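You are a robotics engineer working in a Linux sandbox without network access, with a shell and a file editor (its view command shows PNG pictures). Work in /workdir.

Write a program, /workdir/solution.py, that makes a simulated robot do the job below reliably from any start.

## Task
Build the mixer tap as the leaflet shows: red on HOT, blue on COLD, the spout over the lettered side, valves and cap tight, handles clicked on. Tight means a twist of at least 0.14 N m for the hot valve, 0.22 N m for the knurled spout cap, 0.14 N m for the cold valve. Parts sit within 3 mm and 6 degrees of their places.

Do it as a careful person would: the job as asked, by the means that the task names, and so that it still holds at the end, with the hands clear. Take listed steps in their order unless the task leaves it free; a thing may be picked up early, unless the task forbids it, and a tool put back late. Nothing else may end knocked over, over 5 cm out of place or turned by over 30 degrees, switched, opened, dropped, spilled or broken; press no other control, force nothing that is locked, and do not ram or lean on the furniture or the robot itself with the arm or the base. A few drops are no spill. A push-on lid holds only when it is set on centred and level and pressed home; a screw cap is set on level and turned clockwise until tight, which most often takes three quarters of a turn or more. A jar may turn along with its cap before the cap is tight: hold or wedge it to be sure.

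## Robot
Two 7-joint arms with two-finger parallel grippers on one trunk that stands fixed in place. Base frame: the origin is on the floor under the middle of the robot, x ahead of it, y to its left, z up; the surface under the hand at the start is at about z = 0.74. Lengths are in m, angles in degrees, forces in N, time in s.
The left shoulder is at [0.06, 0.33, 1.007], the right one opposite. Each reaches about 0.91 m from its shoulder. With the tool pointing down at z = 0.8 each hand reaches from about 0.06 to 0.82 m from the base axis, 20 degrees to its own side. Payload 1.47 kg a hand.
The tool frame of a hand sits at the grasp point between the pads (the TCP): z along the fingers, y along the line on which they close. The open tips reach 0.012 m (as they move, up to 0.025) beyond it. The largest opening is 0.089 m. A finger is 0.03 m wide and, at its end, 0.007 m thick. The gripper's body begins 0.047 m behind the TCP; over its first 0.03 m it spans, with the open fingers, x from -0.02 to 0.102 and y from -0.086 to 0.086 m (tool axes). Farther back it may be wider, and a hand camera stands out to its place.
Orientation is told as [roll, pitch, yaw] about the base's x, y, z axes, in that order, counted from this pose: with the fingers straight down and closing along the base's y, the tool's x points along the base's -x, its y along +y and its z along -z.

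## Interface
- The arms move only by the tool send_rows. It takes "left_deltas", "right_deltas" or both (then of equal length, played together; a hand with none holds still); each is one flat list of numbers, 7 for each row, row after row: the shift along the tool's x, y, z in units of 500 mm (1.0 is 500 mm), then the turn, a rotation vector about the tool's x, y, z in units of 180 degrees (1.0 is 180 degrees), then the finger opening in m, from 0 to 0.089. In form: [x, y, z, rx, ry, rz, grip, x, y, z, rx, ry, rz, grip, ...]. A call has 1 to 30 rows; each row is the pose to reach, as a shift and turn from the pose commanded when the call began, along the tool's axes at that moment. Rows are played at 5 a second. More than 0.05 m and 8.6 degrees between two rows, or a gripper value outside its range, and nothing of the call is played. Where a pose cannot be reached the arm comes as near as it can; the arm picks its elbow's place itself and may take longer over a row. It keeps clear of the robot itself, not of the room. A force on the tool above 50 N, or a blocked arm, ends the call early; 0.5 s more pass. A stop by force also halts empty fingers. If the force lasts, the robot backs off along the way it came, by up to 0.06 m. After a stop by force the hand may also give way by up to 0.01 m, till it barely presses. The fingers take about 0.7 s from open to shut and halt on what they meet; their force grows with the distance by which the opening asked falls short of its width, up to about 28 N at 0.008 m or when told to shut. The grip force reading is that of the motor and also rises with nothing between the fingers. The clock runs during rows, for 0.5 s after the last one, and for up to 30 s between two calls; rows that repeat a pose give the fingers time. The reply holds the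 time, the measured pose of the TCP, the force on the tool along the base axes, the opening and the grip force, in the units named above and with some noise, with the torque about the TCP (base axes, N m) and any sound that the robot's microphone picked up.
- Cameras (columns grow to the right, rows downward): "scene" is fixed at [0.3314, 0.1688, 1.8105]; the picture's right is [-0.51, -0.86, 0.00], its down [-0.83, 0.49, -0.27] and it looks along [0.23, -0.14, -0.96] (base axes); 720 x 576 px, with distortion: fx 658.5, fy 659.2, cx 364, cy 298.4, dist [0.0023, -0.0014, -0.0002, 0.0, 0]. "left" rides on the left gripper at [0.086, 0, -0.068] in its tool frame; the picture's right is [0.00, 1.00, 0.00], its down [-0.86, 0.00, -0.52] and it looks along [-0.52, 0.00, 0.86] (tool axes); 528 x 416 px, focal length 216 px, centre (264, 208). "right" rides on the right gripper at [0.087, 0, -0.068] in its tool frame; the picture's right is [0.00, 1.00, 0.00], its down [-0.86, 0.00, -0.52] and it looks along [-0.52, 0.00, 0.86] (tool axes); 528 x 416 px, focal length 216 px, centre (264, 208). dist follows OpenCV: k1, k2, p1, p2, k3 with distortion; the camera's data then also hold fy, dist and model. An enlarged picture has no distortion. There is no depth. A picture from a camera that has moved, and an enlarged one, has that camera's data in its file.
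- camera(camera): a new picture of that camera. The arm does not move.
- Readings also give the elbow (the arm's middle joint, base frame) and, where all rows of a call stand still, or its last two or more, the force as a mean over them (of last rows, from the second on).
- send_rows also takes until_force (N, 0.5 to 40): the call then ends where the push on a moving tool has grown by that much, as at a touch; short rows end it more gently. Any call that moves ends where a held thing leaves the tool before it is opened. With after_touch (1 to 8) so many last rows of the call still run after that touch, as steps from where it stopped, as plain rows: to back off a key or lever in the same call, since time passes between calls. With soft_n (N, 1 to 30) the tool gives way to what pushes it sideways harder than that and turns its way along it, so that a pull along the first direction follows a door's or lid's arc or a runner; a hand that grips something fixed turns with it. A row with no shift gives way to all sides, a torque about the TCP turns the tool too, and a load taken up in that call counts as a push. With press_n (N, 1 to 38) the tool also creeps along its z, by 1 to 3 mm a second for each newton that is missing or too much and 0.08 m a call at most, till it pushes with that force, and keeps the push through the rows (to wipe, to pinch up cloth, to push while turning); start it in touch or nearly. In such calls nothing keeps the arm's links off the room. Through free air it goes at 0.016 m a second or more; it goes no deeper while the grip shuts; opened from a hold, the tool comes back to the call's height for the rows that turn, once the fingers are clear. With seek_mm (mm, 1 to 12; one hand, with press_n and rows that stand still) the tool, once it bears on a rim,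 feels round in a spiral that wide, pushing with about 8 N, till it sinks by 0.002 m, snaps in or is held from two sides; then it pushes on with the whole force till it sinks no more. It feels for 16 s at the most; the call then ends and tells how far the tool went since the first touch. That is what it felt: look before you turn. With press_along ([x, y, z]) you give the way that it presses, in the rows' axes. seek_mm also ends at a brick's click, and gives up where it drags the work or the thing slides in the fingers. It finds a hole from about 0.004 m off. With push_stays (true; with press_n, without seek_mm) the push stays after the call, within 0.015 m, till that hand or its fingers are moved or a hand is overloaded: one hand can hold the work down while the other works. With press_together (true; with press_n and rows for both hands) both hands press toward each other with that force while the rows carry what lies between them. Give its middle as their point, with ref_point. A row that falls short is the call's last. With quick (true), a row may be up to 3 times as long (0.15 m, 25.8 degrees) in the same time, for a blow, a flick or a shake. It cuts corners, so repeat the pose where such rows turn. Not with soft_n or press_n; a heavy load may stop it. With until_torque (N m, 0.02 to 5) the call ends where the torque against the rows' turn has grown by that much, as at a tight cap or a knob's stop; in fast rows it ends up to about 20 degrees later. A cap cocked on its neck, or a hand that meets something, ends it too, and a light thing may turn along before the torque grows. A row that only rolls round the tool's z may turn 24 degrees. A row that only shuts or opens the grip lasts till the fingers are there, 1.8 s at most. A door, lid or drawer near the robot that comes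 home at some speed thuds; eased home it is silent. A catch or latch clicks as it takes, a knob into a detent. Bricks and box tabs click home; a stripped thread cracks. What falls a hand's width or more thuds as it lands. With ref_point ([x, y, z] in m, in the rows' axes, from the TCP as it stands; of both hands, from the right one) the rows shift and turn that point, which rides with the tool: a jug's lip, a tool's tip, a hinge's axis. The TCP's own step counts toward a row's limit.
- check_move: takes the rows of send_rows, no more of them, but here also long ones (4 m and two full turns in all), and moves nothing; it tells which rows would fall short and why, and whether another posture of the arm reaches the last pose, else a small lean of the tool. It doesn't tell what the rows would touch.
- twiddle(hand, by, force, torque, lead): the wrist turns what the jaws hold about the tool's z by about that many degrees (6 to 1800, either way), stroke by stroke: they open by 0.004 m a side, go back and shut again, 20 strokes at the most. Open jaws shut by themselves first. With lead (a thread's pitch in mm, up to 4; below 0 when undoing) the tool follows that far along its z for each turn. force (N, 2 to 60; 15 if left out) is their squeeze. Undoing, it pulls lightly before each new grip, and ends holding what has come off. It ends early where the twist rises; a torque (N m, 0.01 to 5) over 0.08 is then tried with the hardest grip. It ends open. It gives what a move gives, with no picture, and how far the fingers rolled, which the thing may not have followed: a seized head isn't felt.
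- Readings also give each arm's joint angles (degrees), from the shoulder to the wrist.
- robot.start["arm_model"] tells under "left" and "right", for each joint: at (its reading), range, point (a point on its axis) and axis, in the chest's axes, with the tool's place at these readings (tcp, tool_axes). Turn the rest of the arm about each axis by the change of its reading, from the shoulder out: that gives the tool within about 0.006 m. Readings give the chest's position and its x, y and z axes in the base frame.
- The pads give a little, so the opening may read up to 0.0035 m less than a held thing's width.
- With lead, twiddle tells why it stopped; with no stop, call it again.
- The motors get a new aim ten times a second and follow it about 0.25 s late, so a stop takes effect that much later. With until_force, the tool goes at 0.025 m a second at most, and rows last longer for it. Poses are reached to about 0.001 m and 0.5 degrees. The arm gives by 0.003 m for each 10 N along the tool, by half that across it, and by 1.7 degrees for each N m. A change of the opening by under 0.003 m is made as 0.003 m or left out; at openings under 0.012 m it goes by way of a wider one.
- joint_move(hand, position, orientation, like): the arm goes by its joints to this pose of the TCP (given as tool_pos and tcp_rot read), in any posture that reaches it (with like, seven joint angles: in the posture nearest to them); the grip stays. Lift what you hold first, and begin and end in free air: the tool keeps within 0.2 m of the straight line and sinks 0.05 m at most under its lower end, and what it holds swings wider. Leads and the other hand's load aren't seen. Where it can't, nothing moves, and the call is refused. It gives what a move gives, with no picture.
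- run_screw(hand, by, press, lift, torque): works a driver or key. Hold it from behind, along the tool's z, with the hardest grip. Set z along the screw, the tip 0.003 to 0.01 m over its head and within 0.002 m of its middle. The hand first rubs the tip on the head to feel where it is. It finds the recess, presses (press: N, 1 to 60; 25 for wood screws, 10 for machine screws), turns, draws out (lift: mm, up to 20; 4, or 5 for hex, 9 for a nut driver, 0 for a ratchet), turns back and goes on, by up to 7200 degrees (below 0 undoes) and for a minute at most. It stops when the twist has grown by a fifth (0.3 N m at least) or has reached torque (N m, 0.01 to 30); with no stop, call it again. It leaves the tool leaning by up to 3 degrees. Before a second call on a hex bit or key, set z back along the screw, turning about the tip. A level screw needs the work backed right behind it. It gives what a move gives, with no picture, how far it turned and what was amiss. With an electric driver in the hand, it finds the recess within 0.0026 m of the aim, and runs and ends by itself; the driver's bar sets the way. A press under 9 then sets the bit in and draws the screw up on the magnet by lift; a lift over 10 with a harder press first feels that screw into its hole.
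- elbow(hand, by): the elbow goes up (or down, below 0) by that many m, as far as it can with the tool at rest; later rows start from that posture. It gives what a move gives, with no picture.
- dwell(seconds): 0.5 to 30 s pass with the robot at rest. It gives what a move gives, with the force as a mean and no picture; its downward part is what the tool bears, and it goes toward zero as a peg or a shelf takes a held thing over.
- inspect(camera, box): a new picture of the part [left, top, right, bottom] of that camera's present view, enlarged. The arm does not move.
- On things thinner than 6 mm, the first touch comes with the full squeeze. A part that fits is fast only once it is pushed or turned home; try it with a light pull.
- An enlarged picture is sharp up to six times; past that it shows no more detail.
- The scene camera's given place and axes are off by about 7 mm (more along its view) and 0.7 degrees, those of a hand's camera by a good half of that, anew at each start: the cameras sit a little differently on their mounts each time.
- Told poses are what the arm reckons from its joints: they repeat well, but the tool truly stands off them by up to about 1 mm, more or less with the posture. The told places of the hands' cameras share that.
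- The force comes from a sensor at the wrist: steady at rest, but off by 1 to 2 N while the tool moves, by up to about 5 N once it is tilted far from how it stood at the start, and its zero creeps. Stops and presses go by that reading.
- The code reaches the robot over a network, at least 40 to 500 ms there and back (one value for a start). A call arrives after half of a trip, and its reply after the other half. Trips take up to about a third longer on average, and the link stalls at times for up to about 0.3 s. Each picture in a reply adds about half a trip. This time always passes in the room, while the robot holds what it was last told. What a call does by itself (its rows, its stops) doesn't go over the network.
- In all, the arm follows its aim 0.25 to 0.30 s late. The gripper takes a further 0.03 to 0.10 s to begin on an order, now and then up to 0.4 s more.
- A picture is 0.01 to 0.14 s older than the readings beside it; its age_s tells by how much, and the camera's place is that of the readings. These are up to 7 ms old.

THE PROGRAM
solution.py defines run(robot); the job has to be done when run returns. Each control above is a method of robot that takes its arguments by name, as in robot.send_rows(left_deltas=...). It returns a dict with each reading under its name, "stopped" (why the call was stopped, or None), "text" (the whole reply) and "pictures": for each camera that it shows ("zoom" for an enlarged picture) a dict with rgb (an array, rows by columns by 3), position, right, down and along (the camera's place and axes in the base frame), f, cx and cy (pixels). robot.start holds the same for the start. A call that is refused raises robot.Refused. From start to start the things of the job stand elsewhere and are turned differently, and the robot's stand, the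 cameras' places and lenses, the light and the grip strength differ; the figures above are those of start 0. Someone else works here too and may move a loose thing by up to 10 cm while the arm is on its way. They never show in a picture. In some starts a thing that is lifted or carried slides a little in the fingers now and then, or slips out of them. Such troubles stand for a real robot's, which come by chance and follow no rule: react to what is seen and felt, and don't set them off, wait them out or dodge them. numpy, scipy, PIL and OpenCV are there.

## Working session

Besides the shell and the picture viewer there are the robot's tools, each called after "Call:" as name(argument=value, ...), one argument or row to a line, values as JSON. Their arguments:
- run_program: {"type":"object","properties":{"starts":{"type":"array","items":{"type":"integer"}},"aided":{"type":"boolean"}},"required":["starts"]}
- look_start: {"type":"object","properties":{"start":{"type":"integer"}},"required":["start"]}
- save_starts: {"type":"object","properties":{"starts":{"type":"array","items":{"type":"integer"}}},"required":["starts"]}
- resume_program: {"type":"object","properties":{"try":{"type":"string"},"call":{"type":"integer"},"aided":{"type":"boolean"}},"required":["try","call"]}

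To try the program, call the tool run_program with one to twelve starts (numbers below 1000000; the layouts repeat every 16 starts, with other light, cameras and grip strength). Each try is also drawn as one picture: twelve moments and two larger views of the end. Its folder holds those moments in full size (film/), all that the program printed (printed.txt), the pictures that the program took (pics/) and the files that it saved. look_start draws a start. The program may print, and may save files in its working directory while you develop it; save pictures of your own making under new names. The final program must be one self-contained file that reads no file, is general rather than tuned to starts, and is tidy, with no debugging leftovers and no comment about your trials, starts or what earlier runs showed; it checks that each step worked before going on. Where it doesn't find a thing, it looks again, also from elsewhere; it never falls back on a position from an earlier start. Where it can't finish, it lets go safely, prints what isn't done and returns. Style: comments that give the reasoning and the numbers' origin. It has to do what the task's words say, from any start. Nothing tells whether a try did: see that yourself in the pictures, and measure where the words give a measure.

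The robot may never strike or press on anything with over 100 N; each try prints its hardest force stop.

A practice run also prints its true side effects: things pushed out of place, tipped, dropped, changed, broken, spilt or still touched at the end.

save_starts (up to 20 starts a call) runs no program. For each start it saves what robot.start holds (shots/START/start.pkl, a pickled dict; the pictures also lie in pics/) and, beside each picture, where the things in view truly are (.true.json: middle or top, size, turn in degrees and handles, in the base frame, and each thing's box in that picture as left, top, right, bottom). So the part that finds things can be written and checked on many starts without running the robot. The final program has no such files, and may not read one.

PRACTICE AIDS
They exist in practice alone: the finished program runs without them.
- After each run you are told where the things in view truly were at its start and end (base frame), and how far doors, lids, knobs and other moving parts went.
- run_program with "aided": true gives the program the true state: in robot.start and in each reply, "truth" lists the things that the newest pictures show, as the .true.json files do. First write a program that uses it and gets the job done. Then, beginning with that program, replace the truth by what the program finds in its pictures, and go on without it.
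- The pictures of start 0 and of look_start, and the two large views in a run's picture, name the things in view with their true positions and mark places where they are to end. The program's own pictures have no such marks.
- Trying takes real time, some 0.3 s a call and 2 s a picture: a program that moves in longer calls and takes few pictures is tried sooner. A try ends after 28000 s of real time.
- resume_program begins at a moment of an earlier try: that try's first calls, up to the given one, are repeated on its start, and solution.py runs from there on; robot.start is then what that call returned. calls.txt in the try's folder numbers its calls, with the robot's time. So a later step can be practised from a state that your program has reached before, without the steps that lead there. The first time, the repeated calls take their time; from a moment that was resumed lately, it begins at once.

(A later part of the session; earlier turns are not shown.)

```bash
cd /workdir && ls -la . dev dev/src runs && cat dev/build.py && cat dev/src/a_geometry.py
```

```text
.:
total 68
drwxr-xr-x  7 agent agent  4096 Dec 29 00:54 .
drwxr-xr-x 22 root  root   4096 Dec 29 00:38 ..
drwxr-xr-x  3 agent agent  4096 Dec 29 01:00 dev
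drwxr-xr-x  2 agent agent  4096 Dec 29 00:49 pics
drwxr-xr-x  5 agent agent  4096 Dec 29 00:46 runs
drwxr-xr-x 18 agent agent  4096 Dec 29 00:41 shots
-rw-r--r--  1 agent agent   411 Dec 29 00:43 show_truth.py
-rw-r--r--  1 agent agent 31539 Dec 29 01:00 solution.py
drwxr-xr-x  3 agent agent  4096 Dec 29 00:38 start0

dev:
total 108
drwxr-xr-x 3 agent agent  4096 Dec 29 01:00 .
drwxr-xr-x 7 agent agent  4096 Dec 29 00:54 ..
-rw-r--r-- 1 agent agent  3237 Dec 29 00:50 ba.py
-rw-r--r-- 1 agent agent   224 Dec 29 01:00 build.py
-rw-r--r-- 1 agent agent 31539 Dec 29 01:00 core.py
-rw-r--r-- 1 agent agent  1661 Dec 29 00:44 e1.py
-rw-r--r-- 1 agent agent  2101 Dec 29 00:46 e2.py
-rw-r--r-- 1 agent agent  3408 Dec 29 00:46 lib0.py
-rw-r--r-- 1 agent agent  1736 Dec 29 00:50 meas.py
-rw-r--r-- 1 agent agent  1010 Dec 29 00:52 meas2.py
-rw-r--r-- 1 agent agent   407 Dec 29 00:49 mont.py
-rw-r--r-- 1 agent agent  8045 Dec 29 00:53 shapefit.py
-rw-r--r-- 1 agent agent  5605 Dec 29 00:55 shapefit2.py
drwxr-xr-x 2 agent agent  4096 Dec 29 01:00 src
-rw-r--r-- 1 agent agent  2477 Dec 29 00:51 v.pkl
-rw-r--r-- 1 agent agent  7929 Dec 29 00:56 v2.pkl
-rw-r--r-- 1 agent agent   544 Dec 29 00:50 xl.npy

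dev/src:
total 48
drwxr-xr-x 2 agent agent  4096 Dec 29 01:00 .
drwxr-xr-x 3 agent agent  4096 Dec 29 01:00 ..
-rw-r--r-- 1 agent agent  8216 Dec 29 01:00 a_geometry.py
-rw-r--r-- 1 agent agent  5525 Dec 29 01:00 b_models.py
-rw-r--r-- 1 agent agent 11383 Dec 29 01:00 c_vision.py
-rw-r--r-- 1 agent agent  6415 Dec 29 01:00 d_arm.py

runs:
total 20
drwxr-xr-x 5 agent agent 4096 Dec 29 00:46 .
drwxr-xr-x 7 agent agent 4096 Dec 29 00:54 ..
drwxr-xr-x 4 agent agent 4096 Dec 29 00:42 002_start0
drwxr-xr-x 4 agent agent 4096 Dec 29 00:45 003_start0
drwxr-xr-x 4 agent agent 4096 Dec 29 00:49 004_start0
import sys,glob
s=''.join(open(f).read() for f in sorted(glob.glob('/workdir/dev/src/*.py')))
open('/workdir/dev/core.py','w').write(s)
for f in sys.argv[1:]: s+='\n'+open(f).read()
open('/workdir/solution.py','w').write(s)
"""Build the mixer tap as its leaflet shows.

Every thing on the table has a small measured model: edges for the cameras and
solids for clearance.  The hand cameras are calibrated on the deck, each part is
found by fitting its edges, and it is looked at again before it is gripped, in
the fingers, and after it is let go.  Lengths are in mm and angles in degrees;
metres appear only in the calls to the robot.  Poses are 4 x 4 matrices.
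"""
import itertools

import cv2
import numpy as np
from scipy.spatial.transform import Rotation

TABLE = 740.0       # height of the table top, from the robot's description
UP = np.array([0.0, 0.0, 1.0])


class Trouble(Exception):
    """A step went wrong in a way that a fresh look and a new attempt may mend."""


# ------------------------------------------------------------------ geometry

def shift(x=0.0, y=0.0, z=0.0):
    pose = np.eye(4)
    pose[:3, 3] = x, y, z
    return pose


def turn(x=0.0, y=0.0, z=0.0):
    """The turn given by a rotation vector in degrees."""
    pose = np.eye(4)
    pose[:3, :3] = cv2.Rodrigues(np.radians([x, y, z], dtype=float))[0]
    return pose


def turn_of(pose):
    return Rotation.from_matrix(pose[:3, :3]).as_rotvec(degrees=True)


def inverse(pose):
    return shift(*(-pose[:3, 3] @ pose[:3, :3])) @ axes_of(pose).T


def axes_of(pose):
    axes = np.eye(4)
    axes[:3, :3] = pose[:3, :3]
    return axes


def apply(pose, points):
    return np.asarray(points, float) @ pose[:3, :3].T + pose[:3, 3]


def length(vectors):
    return np.sqrt(np.einsum('...i,...i', vectors, vectors))


def unit(vectors):
    vectors = np.asarray(vectors, float)
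    return vectors / np.maximum(length(vectors), 1e-9)[..., None]


def bearing(vector):
    return np.degrees(np.arctan2(vector[1], vector[0]))


def between(a, b):
    return np.degrees(np.arccos(np.clip(unit(a) @ unit(b), -1, 1)))


def wrapped(angle, period=360.0):
    return (angle + period / 2) % period - period / 2


def swing(a, b):
    """The shortest turn that takes direction a to direction b."""
    return turn(*(unit(np.cross(a, b)) * between(a, b)))


def grid(*ranges):
    return np.stack(np.meshgrid(*ranges, indexing='ij'), -1).reshape(-1, len(ranges))


def steps(half, step):
    count = int(round(half / step))
    return np.arange(-count, count + 1) * float(step)


class Shape:
    """Edges that a camera can see and solids that take up room, in a thing's own frame."""

    def __init__(self):
        self.points, self.tangents = np.zeros((0, 3)), np.zeros((0, 3))
        self.rods, self.balls, self.solids = [], [], []
        self.skin = np.zeros((0, 3))        # points on the solids, for clearance tests

    def _edge(self, points, tangents):
        self.points = np.vstack([self.points, points])
        self.tangents = np.vstack([self.tangents, np.broadcast_to(tangents, points.shape)])

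    def _solid(self, distance, skin):
        self.solids.append(distance)
        self.skin = np.vstack([self.skin, skin])
        self.middle = (self.skin.min(0) + self.skin.max(0)) / 2
        self.radius = length(self.skin - self.middle).max()

    @staticmethod
    def _spokes(count):
        angle = np.arange(count) * 2 * np.pi / count
        return np.c_[np.cos(angle), np.sin(angle), np.zeros(count)]

    def circles(self, *radius_height, at=(0, 0)):
        for radius, z in radius_height:
            spokes = self._spokes(int(16 + 1.3 * radius))
            self._edge(spokes * radius + [*at, z], np.cross(UP, spokes))
        return self

    def line(self, a, b, count):
        # The ends are left out, because corners are rounded.
        a, b = np.array(a, float), np.array(b, float)
        self._edge(np.linspace(a, b, count + 2)[1:-1], unit(b - a))
        return self

    def polygon(self, corners, count):
        for a, b in zip(corners, np.roll(corners, 1, axis=0)):
            self.line(a, b, count)
        return self

    def rod(self, a, b, radius, count=7):
        """A round bar, of which the camera sees two outlines that depend on where it stands."""
        self.rods.append((np.linspace(a, b, count + 2)[1:-1], unit(np.subtract(b, a)), radius))
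        return self

    def tube(self, inner, outer, low, high, at=(0, 0)):
        def distance(p):
            r = np.hypot(p[..., 0] - at[0], p[..., 1] - at[1])
            radial = np.maximum(r - outer, inner - r) if inner else r - outer
            axial = np.maximum(p[..., 2] - high, low - p[..., 2])
            return (np.hypot(np.maximum(radial, 0), np.maximum(axial, 0))
                    + np.minimum(np.maximum(radial, axial), 0))
        levels = np.linspace(low, high, int((high - low) / 12) + 2)
        self._solid(distance, np.vstack([self._spokes(18) * outer + [*at, z] for z in levels]))
        return self

    def box(self, low, high, pose=np.eye(4), pitch=12):
        low, high = np.minimum(low, high), np.maximum(low, high)
        back = inverse(pose)

        def distance(p):
            out = np.abs(apply(back, p) - (low + high) / 2) - (high - low) / 2
            return length(np.maximum(out, 0)) + np.minimum(out.max(-1), 0)
        lattice = grid(*[np.linspace(a, b, int((b - a) / pitch) + 2) for a, b in zip(low, high)])
        self._solid(distance, apply(pose, lattice[((lattice == low) | (lattice == high)).any(1)]))
        return self

    def capsule(self, a, b, radius):
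        a, b = np.array(a, float), np.array(b, float)

        def distance(p):
            along = np.clip((p - a) @ (b - a) / max((b - a) @ (b - a), 1e-9), 0, 1)
            return length(p - a - along[..., None] * (b - a)) - radius
        core = np.linspace(a, b, int(length(b - a) / 12) + 1 + bool((a != b).any()))
        rays = unit([r for r in grid(*[(-1, 0, 1)] * 3) if 0 < np.abs(r).sum() < 3])
        self._solid(distance, (core[:, None] + rays * radius).reshape(-1, 3))
        return self

    def distance(self, points):
        return np.min([solid(points) for solid in self.solids], axis=0)

    def outline(self, eye):
        """Edge points and their tangents as seen from `eye`, hidden ones included."""
        points, tangents = [self.points], [self.tangents]
        for core, axis, radius in self.rods:
            out = eye - core[0] - axis * ((eye - core[0]) @ axis)
            ratio = min(radius / max(length(out), 1e-6), 1.0)
            for side in (-1, 1):
                across = side * np.cross(axis, unit(out)) * np.sqrt(1 - ratio ** 2)
                points.append(core + radius * (unit(out) * ratio + across))
                tangents.append(np.tile(axis, (len(core), 1)))
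        for centre, radius in self.balls:
            spokes = apply(swing(UP, eye - centre), self._spokes(14))
            points.append(centre + spokes * radius)
            tangents.append(np.cross(unit(eye - centre), spokes))
        return np.vstack(points), np.vstack(tangents)


class Body:
    """A shape at a pose in the robot's base frame."""

    def __init__(self, shape, pose, name='', colour=None):
        self.shape, self.pose, self.name, self.colour = shape, pose, name, colour

    @property
    def middle(self):
        return apply(self.pose, self.shape.middle)

    @property
    def tilt(self):
        return between(self.pose[:3, 2], UP)

    def at(self, pose):
        return Body(self.shape, pose, self.name, self.colour)

    def skin(self):
        return apply(self.pose, self.shape.skin)

    def distance(self, points, cap=30.0):
        """Signed distance of the points from this body, counted up to `cap`."""
        local = apply(inverse(self.pose), points)
        near = ((local > self.shape.skin.min(0) - cap)
                & (local < self.shape.skin.max(0) + cap)).all(-1)
        result = np.full(near.shape, cap)
        if near.any():
            result[near] = np.minimum(self.shape.distance(local[near]), cap)
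        return result


def gap(body, others):
    """The least distance from a body to the table and to the other bodies."""
    skin = body.skin()
    least = skin[:, 2].min() - TABLE
    for other in others:
        if length(other.middle - body.middle) < other.shape.radius + body.shape.radius + 30:
            least = min(least, other.distance(skin).min())
    return least
```

```bash
cd /workdir && cat dev/src/b_models.py && cat dev/src/c_vision.py
```

```text
# -------------------------------------------------------------------- models
# All sizes were measured on enlarged pictures of the parts.  A part's origin is the
# middle of its foot and its z is its axis; the deck's x runs from HOT to COLD and
# its lettered side is towards -y.

FITTING = {'red': (-88.0, 15.0), 'blue': (88.0, 15.0), 'post': (0.0, 15.0)}
LABEL = {'red': np.array([-88.0, -38.0, 33.7]), 'blue': np.array([88.0, -38.0, 33.7])}
TRAY_FLOOR = 4.0


def rectangle(middle, half_x, half_y):
    return np.array([[-1, -1, 0], [1, -1, 0], [1, 1, 0], [-1, 1, 0]]) * [half_x, half_y, 0] + middle


def deck_shape():
    shape = Shape().box((-125, -60, 0), (125, 60, 33), pitch=20)
    for colour in LABEL:
        at = FITTING[colour]
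        shape.polygon(rectangle(LABEL[colour], 22.2, 11.05), 14)
        shape.circles((14, 58), (12, 58), (10.75, 56.7), (15.5, 56.5), (15.5, 33), at=at)
        shape.rod((*at, 33), (*at, 56), 15.5)
        shape.tube(10.75, 15.5, 30, 56.5, at).tube(12, 14, 50, 58, at)
    at = FITTING['post']
    shape.circles((6.5, 108), (8, 95), (11, 92.7), (11, 41), (20, 41), (22, 39), at=at)
    shape.rod((*at, 41), (*at, 92), 11, 12).rod((*at, 95), (*at, 106), 8, 4)
    return shape.tube(0, 21, 33, 41, at).tube(0, 11, 41, 93, at).tube(0, 7.7, 93, 107, at)


def valve_shape():
    shape = Shape().circles((8.8, 0), (3, 56))
    shape.rod((0, 0, 2), (0, 0, 16), 10.1).rod((0, 0, 34), (0, 0, 55), 4, 9)
    corners = np.array([apply(turn(z=60 * k), (15.0, 0, 0)) for k in range(6)])
    shape.polygon(corners + 16 * UP, 6).polygon(corners + 33 * UP, 6)
    for corner in corners:
        shape.line(corner + 16 * UP, corner + 33 * UP, 8)
    for k in range(3):      # three crossed slabs make the hexagon, 26 across its flats
        shape.box((-7.5, -13, 16), (7.5, 13, 33.5), turn(z=60 * k))
    return shape.tube(0, 9.7, 0.5, 16).tube(0, 4, 33, 55.5)


def handle_shape():
    shape = Shape().circles((9, 28), (10.9, 0)).rod((0, 0, 0), (0, 0, 16), 10.9, 5)
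    for k in range(4):
        root, neck, ball = (apply(turn(z=90 * k), (r, 0, 18.2)) for r in (10.5, 17.5, 22.6))
        shape.rod(root, neck, 4.2, 3).capsule(root, neck, 4.2).capsule(ball, ball, 5.85)
        shape.balls.append((ball, 5.85))
    return shape.tube(0, 10.9, 0, 26).tube(0, 9, 26, 28)


def spout_shape():
    """The neck runs along +x."""
    shape = Shape().circles((19, 45), (13, 45), (11.5, 43.5), (19, 0))
    shape.rod((0, 0, 0), (0, 0, 45), 19, 10).tube(11.5, 19, 0, 44.5)
    neck = [(x, 0, z) for x, z in ((24, 24), (36, 24), (72, 58), (110, 58), (116, 50), (116, 38))]
    for a, b in zip(neck, neck[1:]):
        shape.capsule(a, b, 8.9)
        if length(np.subtract(a, b)) > 11:
            shape.rod(a, b, 8.9, int(length(np.subtract(a, b)) / 4))
    shape.circles((10.4, 21.5), (10.4, 35.6), at=(116, 0)).tube(0, 10.4, 21.5, 35.6, (116, 0))
    return shape.rod((116, 0, 21), (116, 0, 36), 10.4, 4)


def tray_shape():
    shape = Shape().box((-150, -140, 0), (150, 140, TRAY_FLOOR), pitch=100)
    for side in (-1, 1):
        shape.box((side * 150, -140, 0), (side * 145, 140, 14), pitch=100)
        shape.box((-150, side * 140, 0), (150, side * 135, 14), pitch=100)
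    return shape.polygon(rectangle((0, 0, 12), 150, 140), 24)


def leaflet_shape():
    """A card of 420 x 300 that leans back along +x from its lower edge."""
    lean = turn(y=28)
    shape = Shape().box((0, -210, 0), (4, 210, 300), lean, pitch=100)
    corners = [(0, -210, 0), (0, 210, 0), (0, 210, 300), (0, -210, 300)]
    return shape.polygon(apply(lean, corners), 30)


SHAPES = {
    'deck': deck_shape(), 'valve': valve_shape(), 'handle': handle_shape(),
    'spout': spout_shape(), 'tray': tray_shape(), 'leaflet': leaflet_shape(),
    'base ring': Shape().circles((23, 12), (16.2, 12), (26, 9), (26, 0), (16.2, 1.5))
                        .tube(16.2, 26, 0, 9).tube(16.2, 23, 9, 12),
    'glide ring': Shape().circles((19, 9), (11.6, 8), (19, 0), (11.6, 1)).tube(11.6, 19, 0, 9),
    'shroud': Shape().circles((5.1, 36), (19, 34.2), (20.5, 0)).rod((0, 0, 0), (0, 0, 30), 20.5, 9)
                     .tube(17, 20.5, 0, 31).tube(5.1, 19, 31, 34.2).tube(5.1, 8, 34, 36),
    'cap': Shape().circles((19, 16.8), (19, 0)).rod((0, 0, 1), (0, 0, 16), 19, 6)
                  .tube(0, 18.8, 0, 16.8).tube(0, 12, 16, 20.5).tube(0, 4, 20, 23),
    'collar': Shape().circles((15, 9.8), (10.9, 8.8), (15, 0)).tube(10.9, 15, 0, 9.8),
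}


def tip_reach(width):
    """How far the finger tips stand beyond the tool point.  The fingers swing on links of
    55 mm, which gives the 12 mm (open) to 25 mm of the robot's description."""
    return np.sqrt(55 ** 2 - (width / 2 - 9) ** 2) - 30


def hand_shape(width, camera):
    """The gripper at an opening, with its camera (a pose in the tool's frame) and the wrist."""
    shape, half, tip = Shape(), width / 2, tip_reach(width)
    for side in (-1, 1):
        shape.box((-15, side * half, tip - 46), (15, side * (half + 7), tip), pitch=4)
        shape.box((-9, side * (half + 7), tip - 46), (9, side * (half + 14), tip - 7), pitch=7)
        shape.box((-14, side * half, tip - 62), (14, side * (half + 20), tip - 40), pitch=9)
        shape.box((-8, side * half, -90), (8, side * (half + 42), tip - 58))
    shape.box((-22, -52, -85), (22, 52, -47), pitch=9)
    shape.box((-38, -55, -160), (38, 55, -85), pitch=20)
    shape.box((-60, -18, -128), (-30, 18, -76))
    shape.box((-17, -17, -26), (17, 17, 12), camera, pitch=9)
    return shape.tube(0, 48, -300, -160)


# -------------------------------------------------------------------- vision

# Priors of a fit, as standard deviations of shifts (mm) and turns (degrees) in x, y, z.
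STANDING = (20, 20, 0.02, 0.02, 0.02, 20)       # rests flat on a known surface
LEANING = (20, 20, 2, 6, 6, 20)                 # rests on it in some other way


class View:
    """A hand camera's picture.  Its pose includes the arm's present camera calibration."""

    def __init__(self, picture, arm):
        self.arm, self.rgb = arm, picture['rgb']
        self.focal = float(picture['f'])
        self.centre = np.array([picture['cx'], picture['cy']]) - 0.5    # pixel 0 spans 0 to 1
        self.told = camera_pose(picture)
        self.hand = Body(arm.shape(arm.width), arm.pose)
        self.maps = {}

    @property
    def pose(self):
        return self.told @ self.arm.correction

    def project(self, points):
        """Pixel positions of points, and the size of a pixel there."""
        local = apply(inverse(self.pose), points)
        depth = np.maximum(local[..., 2], 1.0)
        return local[..., :2] * (self.focal / depth)[..., None] + self.centre, depth / self.focal

    def ground(self, pixels, height):
        """Where the rays through these pixels meet a level plane."""
        pixels = np.asarray(pixels, float)
        rays = np.concatenate([(pixels - self.centre) / self.focal,
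                               np.ones_like(pixels[..., :1])], -1) @ self.pose[:3, :3].T
        eye = self.pose[:3, 3]
        return eye + rays * ((height - eye[2]) / np.minimum(rays[..., 2], -1e-3))[..., None]

    def inside(self, pixels, margin=3):
        return ((pixels > margin) & (pixels < np.array(self.rgb.shape[1::-1]) - 1 - margin)).all(-1)

    def tone(self):
        # The square root evens out the contrast of edges in light and in shade.
        if 'tone' not in self.maps:
            self.maps['tone'] = np.sqrt(self.rgb.astype(np.float32))
        return self.maps['tone']

    def directions(self, blur):
        """Edge directions as (cos, sin) of twice the angle: length 1 at a clear edge, 0 on
        plain ground.  `blur` (pixels) is how far off an edge still counts."""
        blur = 2 ** (round(2 * np.log2(max(blur, 0.7))) / 2)
        if blur not in self.maps:
            smooth = cv2.GaussianBlur(self.tone(), (0, 0), max(0.6, 0.6 * blur))
            gx, gy = (cv2.Sobel(smooth, cv2.CV_32F, *order) / 8 for order in ((1, 0), (0, 1)))
            xx, yy, xy = (cv2.GaussianBlur((a * b).sum(2), (0, 0), 0.6 * blur)
                          for a, b in ((gx, gx), (gy, gy), (gx, gy)))
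            # Grain and the wood's figure set the floor under which a gradient is no edge.
            total = xx + yy + 5 * np.median(xx + yy) + (0.1 / max(1.0, 0.6 * blur)) ** 2
            self.maps[blur] = np.dstack([(xx - yy) / total, 2 * xy / total])
        return self.maps[blur]

    def mask(self, colour):
        """1 where the picture has that colour.  The bounds keep out wood, brass and teal."""
        if colour not in self.maps:
            r, g, b = np.moveaxis(cv2.GaussianBlur(self.rgb, (0, 0), 0.8).astype(np.float32), 2, 0)
            if colour == 'red':
                found = (r > 1.6 * g + 12) & (r - g > 4 * (g - b))
            else:
                found = (b > 1.25 * r + 12) & (b - g > 0.3 * (b - r))
            self.maps[colour] = found.astype(np.float32)
        return self.maps[colour]

    def unhidden(self, points, bodies, near=0.0):
        """Which points have a free line of sight, tested in steps along it from `near` on."""
        eye = self.pose[:3, 3]
        along = np.r_[1:6, 6:20:2, 20:130:5]
        rays = points[:, None] + unit(eye - points)[:, None] * along[along > near][:, None]
        free = np.ones(len(points), bool)
        for body in bodies:
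            free &= (body.distance(rays, cap=1.0) > -0.25).all(1)
        return free

    def past_hand(self, points):
        """Which points the gripper leaves in view, with 1 mm to spare."""
        if 'hand' not in self.maps:
            eye = self.pose[:3, 3]
            cells = grid(np.arange(0, self.rgb.shape[0], 4), np.arange(0, self.rgb.shape[1], 4))
            rays = unit(np.c_[(cells[:, ::-1] - self.centre) / self.focal, np.ones(len(cells))])
            rays = rays @ self.pose[:3, :3].T
            depth = np.full(len(cells), 45.0)       # start beyond the camera's own housing
            going = np.ones(len(cells), bool)
            for _ in range(24):                     # each ray strides by its distance to the hand
                room = self.hand.distance(eye + rays[going] * depth[going, None]) - 1
                depth[going] += np.maximum(room, 0)
                going[going] = (room > 0.2) & (depth[going] < 170)
            depth[depth >= 170] = 1e4
            self.maps['hand'] = depth.reshape(-(-self.rgb.shape[0] // 4), -1).astype(np.float32)
        pixels = self.project(points)[0]
        reach = look_up(self.maps['hand'], pixels / 4, cv2.INTER_NEAREST, cv2.BORDER_REPLICATE)
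        return reach > length(points - self.pose[:3, 3]) - 3

    def edges(self, body, others=()):
        """The body's edge points that this view should show, with their tangents."""
        points, tangents = body.shape.outline(apply(inverse(body.pose), self.pose[:3, 3]))
        points, tangents = apply(body.pose, points), tangents @ body.pose[:3, :3].T
        shown = self.unhidden(points, [body, *others])
        return points[shown], tangents[shown]

    def normals(self, points, tangents):
        along = unit(self.project(points + 0.2 * tangents)[0] - self.project(points)[0])
        return np.stack([-along[..., 1], along[..., 0]], -1)

    def shows(self, points):
        return self.inside(self.project(points)[0]) & self.past_hand(points)


def camera_pose(picture):
    pose = shift(*(np.array(picture['position']) * 1000))
    axes = np.array([picture['right'], picture['down'], picture['along']]).T
    pose[:3, :3] = Rotation.from_matrix(axes).as_matrix()
    return pose


def look_up(image, pixels, how=cv2.INTER_LINEAR, border=cv2.BORDER_CONSTANT):
    flat = pixels.reshape(-1, 2).astype(np.float32)
    padded = np.resize(flat, (len(flat) // 1024 + 1, 1024, 2))     # remap wants a picture
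    values = cv2.remap(image, padded, None, how, borderMode=border)
    return values.reshape(-1, *image.shape[2:])[:len(flat)].reshape(pixels.shape[:-1] + image.shape[2:])


def support(body, views, offsets, tolerance, others=()):
    """For each offset of the body, how well the pictures bear out its edges: about 0.7 to 0.9
    where it is, under 0.4 elsewhere.  What is out of view counts against it up to a third."""
    total, count, expected = np.zeros(len(offsets)), np.zeros(len(offsets)), 1.0
    for view in views:
        points, tangents = view.edges(body, others)
        if not len(points):
            continue
        expected = max(expected, len(points))
        normal = view.normals(points, tangents)
        wanted = np.c_[normal[:, 0] ** 2 - normal[:, 1] ** 2, 2 * normal[:, 0] * normal[:, 1]]
        directions = view.directions(tolerance / view.project(body.middle)[1])
        moved = points + offsets[:, None]
        shown = view.shows(moved)
        found = (look_up(directions, view.project(moved)[0]) * wanted).sum(-1)
        total += (found * shown).sum(1)
        count += shown.sum(1)
    return total / np.maximum(count, 0.6 * expected)


def tint(body, views, others=()):
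    """The share of a coloured part's coloured surface that shows its colour."""
    skin = body.shape.skin
    if body.name == 'valve':
        skin = skin[np.hypot(skin[:, 0], skin[:, 1]) > 12]
    points = apply(body.pose, body.shape.middle + 0.8 * (skin - body.shape.middle))
    values = []
    for view in views:
        shown = view.shows(points) & view.unhidden(points, others)
        values.extend(look_up(view.mask(body.colour), view.project(points[shown])[0]))
    return np.mean(values) if values else 0.0


def match_edges(view, points, tangents, reach):
    """For each point the best edge within `reach` mm across its tangent: how far off it lies
    (mm), how that changes as the point moves, and how much it is to be trusted."""
    pixels, size = view.project(points)
    normal = view.normals(points, tangents)
    span = max(reach / np.median(size), 2.0)
    offsets = steps(span + 1, 0.5)
    if 'fine' not in view.maps:
        view.maps['fine'] = cv2.GaussianBlur(view.tone(), (0, 0), 1.0)
    profile = look_up(view.maps['fine'], pixels[:, None] + normal[:, None] * offsets[:, None],
                      cv2.INTER_CUBIC, cv2.BORDER_REPLICATE)
    slope = length(profile[:, 2:] - profile[:, :-2])
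    before, here, after = slope[:, :-2], slope[:, 1:-1], slope[:, 2:]
    merit = here * (here > before) * (here >= after) * np.exp(-1.5 * (offsets[2:-2] / span) ** 2)
    best = np.arange(len(points)), merit.argmax(1)
    bend = np.minimum(before[best] - 2 * here[best] + after[best], -1e-6)
    off = offsets[2:-2][best[1]] + np.clip(0.25 * (before[best] - after[best]) / bend, -0.5, 0.5)
    across = np.c_[normal, -(normal * (pixels - view.centre)).sum(1) / view.focal]
    trust = np.minimum(here[best] / 0.6, 1) * (merit[best] > 0.12)
    # Neighbouring points share their errors, so each counts for less than its 0.3 pixels.
    return off * size, across @ view.pose[:3, :3].T, trust / np.maximum(1.4 * size, 0.2) ** 2


def fit(body, views, reaches, prior, others=(), frame=np.eye(4), calibrate=None):
    """Move the body onto the edges in the views, by robust least squares over shrinking
    `reaches`.  `prior` is along the axes of `frame`.  With `calibrate`, the mounting of that
    arm's camera is solved for too."""
    body = body.at(body.pose)
    # The cameras sit off by some 4 mm (more along their view) and 0.4 degrees.
    spread = np.r_[prior, (5, 5, 9, 0.5, 0.5, 0.5) if calibrate else [1e-6] * 6]
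    moved = np.zeros(12)
    for reach in reaches:
        pivot = shift(*body.middle) @ axes_of(frame)
        rows, offs, weights = [np.zeros((0, 12))], [[]], [[]]
        for view in views:
            points, tangents = view.edges(body, others)
            shown = view.shows(points)
            if shown.sum() < 6:
                continue
            off, across, weight = match_edges(view, points[shown], tangents[shown], reach)
            columns = []
            for base, sign in ((pivot, 1), (view.pose, -1)):
                local, push = apply(inverse(base), points[shown]), sign * across @ base[:3, :3]
                columns += [push, np.radians(np.cross(local, push))]
            rows.append(np.hstack(columns))
            offs.append(off)
            weights.append(weight)
        rows, offs, weights = np.vstack(rows), np.concatenate(offs), np.concatenate(weights)
        step = np.zeros(12)
        for scale in (reach, reach / 2, reach / 4, reach / 4):
            robust = weights / (1 + ((rows @ step - offs) / scale) ** 2)
            step = np.linalg.solve(rows.T @ (rows * robust[:, None]) + np.diag(spread ** -2.0),
                                   rows.T @ (robust * offs) - moved / spread ** 2)
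        moved += step
        body.pose = pivot @ shift(*step[:3]) @ turn(*step[3:6]) @ inverse(pivot) @ body.pose
        if calibrate:
            calibrate.correction = calibrate.correction @ shift(*step[6:9]) @ turn(*step[9:])
    return body
```

```bash
cd /workdir && cat dev/src/d_arm.py && cat dev/mont.py && cat show_truth.py && python3 show_truth.py 0
```

```text
# ---------------------------------------------------------------------- arms

DOWN = np.diag([-1.0, 1.0, -1.0, 1.0])      # the tool's axes at roll, pitch and yaw 0
OPEN = 89.0
SHUT = 0.0


def tool_pose(position, yaw, lean=(0.0, 0.0)):
    """The tool at a yaw, then leant by a level rotation vector."""
    return shift(*position) @ turn(*lean) @ turn(z=yaw) @ DOWN


def yaw_and_lean(pose):
    lean = swing(-UP, pose[:3, 2])
    return bearing(-(lean.T @ pose)[:3, 0]), turn_of(lean)[:2]


class Arm:
    def __init__(self, robot, side):
        self.robot, self.side = robot, side
        self.sign = 1 if side == 'left' else -1
        model, chest = robot.start['arm_model'][side], robot.start['chest position']
        self.shoulder = (np.array(model['point'][1]) + chest) * 1000
        self.reply = robot.start
        self.grip = OPEN
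        self.picture = robot.start['pictures'][side]
        self.mount = inverse(self.pose) @ camera_pose(self.picture)
        self.correction = np.eye(4)
        self.shapes = {}

    def read(self, name):
        return np.array(self.reply[f'{self.side}_{name}'])

    @property
    def pose(self):
        pose = shift(*(self.read('tool_pos') * 1000))
        pose[:3, :3] = Rotation.from_euler('xyz', self.read('tcp_rot'), degrees=True).as_matrix()
        return pose @ DOWN

    @property
    def width(self):
        return float(self.read('gripper_width')) * 1000

    def shape(self, width):
        width = int(round(width))
        if width not in self.shapes:
            self.shapes[width] = hand_shape(width, self.mount)
        return self.shapes[width]

    def posture(self, pose):
        """With the elbow up: the reach to spare (mm), the wrist's bend, and the last joint's
        angle from the middle of its range.  From the arm's model: upper arm 298, forearm 351,
        then 76 across and 247 along the tool."""
        axis = pose[:3, 2]
        out = pose[:3, 3] - 247 * axis - self.shoulder
        out = out - 76 * unit(out - axis * (out @ axis))
        span = length(out)
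        dip = np.arccos(np.clip((351 ** 2 + span ** 2 - 298 ** 2) / (2 * 351 * span), -1, 1))
        dip += np.radians(13)       # the forearm is cranked by 77 mm in 343
        under = unit(unit(out) * unit(out)[2] - UP)
        forearm = unit(out) * np.cos(dip) + under * np.sin(dip)
        return 649 - span, between(forearm, axis), bearing(forearm @ pose[:3, :3])

    def ease(self, pose):
        """How comfortably the arm takes this pose: below 0 it can't, 1 is as good as any."""
        spare, bend, roll = self.posture(pose)
        return min((spare - 3) / 40, (bend - 22) / 20, (160 - abs(roll)) / 35, 1.0)

    def send(self, poses, **options):
        """Play rows through these poses, 30 to a call; returns why it stopped, if it did."""
        for first in range(0, len(poses), 30):
            back, rows = inverse(self.pose), []
            for pose in poses[first:first + 30]:
                step = back @ pose
                rows += [*(step[:3, 3] / 500), *(turn_of(step) / 180), self.grip / 1000]
            self.reply = self.robot.send_rows(
                **{f'{self.side}_deltas': [float(value) for value in rows]}, **options)
            if self.reply['stopped']:
                return self.reply['stopped']
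        return None

    def way(self, start, goal, stride=35.0):
        """Poses along the straight way to the goal.  The yaw goes the way round on which the
        camera never points at the shoulder, for there the last joint meets its end."""
        ends = []
        for pose in (start, goal):
            yaw, lean = yaw_and_lean(pose)
            nominal = bearing(pose[:3, 3] - self.shoulder) + 180 * self.sign + self.posture(pose)[2]
            ends.append(np.r_[pose[:3, 3], nominal + wrapped(yaw - nominal), lean])
        change = ends[1] - ends[0]
        # Rows may differ by 50 mm and 8.6 degrees; the first also makes up a tracking error.
        count = int(max(length(change[:3]) / stride, length(change[3:]) / 7.5)) + 1
        return [tool_pose(v[:3], v[3], v[4:]) for v in np.linspace(*ends, count + 1)[1:]]

    def error(self, goal):
        step = inverse(self.pose) @ goal
        return length(step[:3, 3]), length(turn_of(step))

    def move(self, *goals, stride=35.0, exact=False):
        """Go through the goals in straight lines.  `exact` makes up for the tracking error."""
        poses = [self.pose]
        for goal in goals:
            poses += self.way(poses[-1], goal, stride)
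        stopped = self.send(poses[1:] + poses[-1:])
        for _ in range(2):
            miss, twist = self.error(goals[-1])
            if stopped or (miss < 0.35 and twist < 0.3 if exact else miss < 3 and twist < 2):
                break
            stopped = self.send(self.way(self.pose, goals[-1], 15) + [goals[-1]])
        miss, twist = self.error(goals[-1])
        if stopped or miss > 4 or twist > 3:
            raise Trouble(f'the {self.side} arm {stopped or "fell short"}')

    def set_grip(self, width):
        self.grip = float(np.clip(width, SHUT, OPEN))
        self.send([self.pose] * 2)

    def aim(self, point, yaw, distance, slant=None):
        """The tool pose from which the camera looks straight at a point, `slant` degrees off
        the vertical; left out, the tool stays upright."""
        pose = tool_pose((0, 0, 0), yaw)
        if slant is not None:
            pose = pose @ turn(y=between(self.mount[:3, 2], UP) - slant)
        return shift(*(point - apply(pose @ self.mount, distance * UP))) @ pose

    def view(self, points=None):
        """A picture enlarged to hold the points; the sharpest it gets is 6 times."""
        size = np.array(self.picture['rgb'].shape[1::-1], float)
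        low, high = np.zeros(2), size
        if points is not None:
            local = apply(inverse(self.pose @ self.mount @ self.correction), points)
            pixels = local[:, :2] / np.maximum(local[:, 2:], 1) * self.picture['f']
            pixels = np.clip(pixels + (self.picture['cx'], self.picture['cy']), 0, size)
            box = size * np.clip((np.ptp(pixels, axis=0) / size).max(), 1 / 6, 1)
            low = np.clip((pixels.min(0) + pixels.max(0) - box) / 2, 0, size - box)
            high = low + box
        reply = self.robot.inspect(camera=self.side, box=[int(round(v)) for v in (*low, *high)])
        return View(reply['pictures']['zoom'], self)

import numpy as np, cv2
def mont(ims,cols,path,scale=1):
    h=max(i.shape[0] for i in ims); w=max(i.shape[1] for i in ims); rows=-(-len(ims)//cols)
    W=np.zeros((rows*h,cols*w,3),np.uint8)
    for k,i in enumerate(ims): W[k//cols*h:k//cols*h+i.shape[0],k%cols*w:k%cols*w+i.shape[1]]=i
    if scale!=1: W=cv2.resize(W,None,fx=scale,fy=scale,interpolation=cv2.INTER_AREA)
    cv2.imwrite(path,W[:,:,::-1])
import json,sys
for s in map(int,sys.argv[1:]):
    T={}
    print('== start',s)
    seen=set()
    for c in ('scene','left','right'):
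        for t in json.load(open(f'shots/{s}/pics/000_{c}.true.json'))['things']:
            k=(t['name'],tuple(t['centre']))
            if k in seen: continue
            seen.add(k)
            print('  %-22s'%t['name'],[v for k,v in t.items() if k not in ('name','box')])
== start 0
  marble tap deck        [[0.596, 0.082, 0.794], [0.25, 0.12, 0.108], -5.0, 0, [0.74, 0.848]]
  chrome base ring       [[0.534, 0.325, 0.75], [0.052, 0.052, 0.012], -96.0, 0, [0.744, 0.756]]
  chrome shroud          [[0.551, 0.494, 0.762], [0.041, 0.041, 0.036], -96.0, 0, [0.744, 0.78]]
  chrome base ring       [[0.534, -0.129, 0.75], [0.052, 0.052, 0.012], -82.0, 0, [0.744, 0.756]]
  chrome shroud          [[0.557, -0.298, 0.762], [0.041, 0.041, 0.036], -82.0, 0, [0.744, 0.78]]
  white glide ring       [[0.638, 0.405, 0.748], [0.038, 0.038, 0.009], -96.0, 0, [0.744, 0.753]]
  swan neck spout        [[0.673, -0.257, 0.779], [0.038, 0.148, 0.071], 8.0, 0, [0.744, 0.815]]
  hot valve              [[0.498, 0.479, 0.757], [0.03, 0.026, 0.056], -96.0, 87, [0.743, 0.772]]
  hot cross handle       [[0.629, 0.316, 0.758], [0.056, 0.056, 0.028], -96.0, 0, [0.744, 0.772]]
  cold valve             [[0.511, -0.2, 0.757], [0.03, 0.026, 0.056], 156.0, 90, [0.744, 0.77]]
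  cold cross handle      [[0.629, -0.117, 0.758], [0.056, 0.056, 0.028], -82.0, 0, [0.744, 0.772]]
  knurled spout cap      [[0.646, 0.49, 0.755], [0.038, 0.038, 0.023], -96.0, 0, [0.744, 0.767]]
  second tap tray        [[0.621, -0.209, 0.753], [0.3, 0.28, 0.026], -82.0, 0, [0.74, 0.766]]
```

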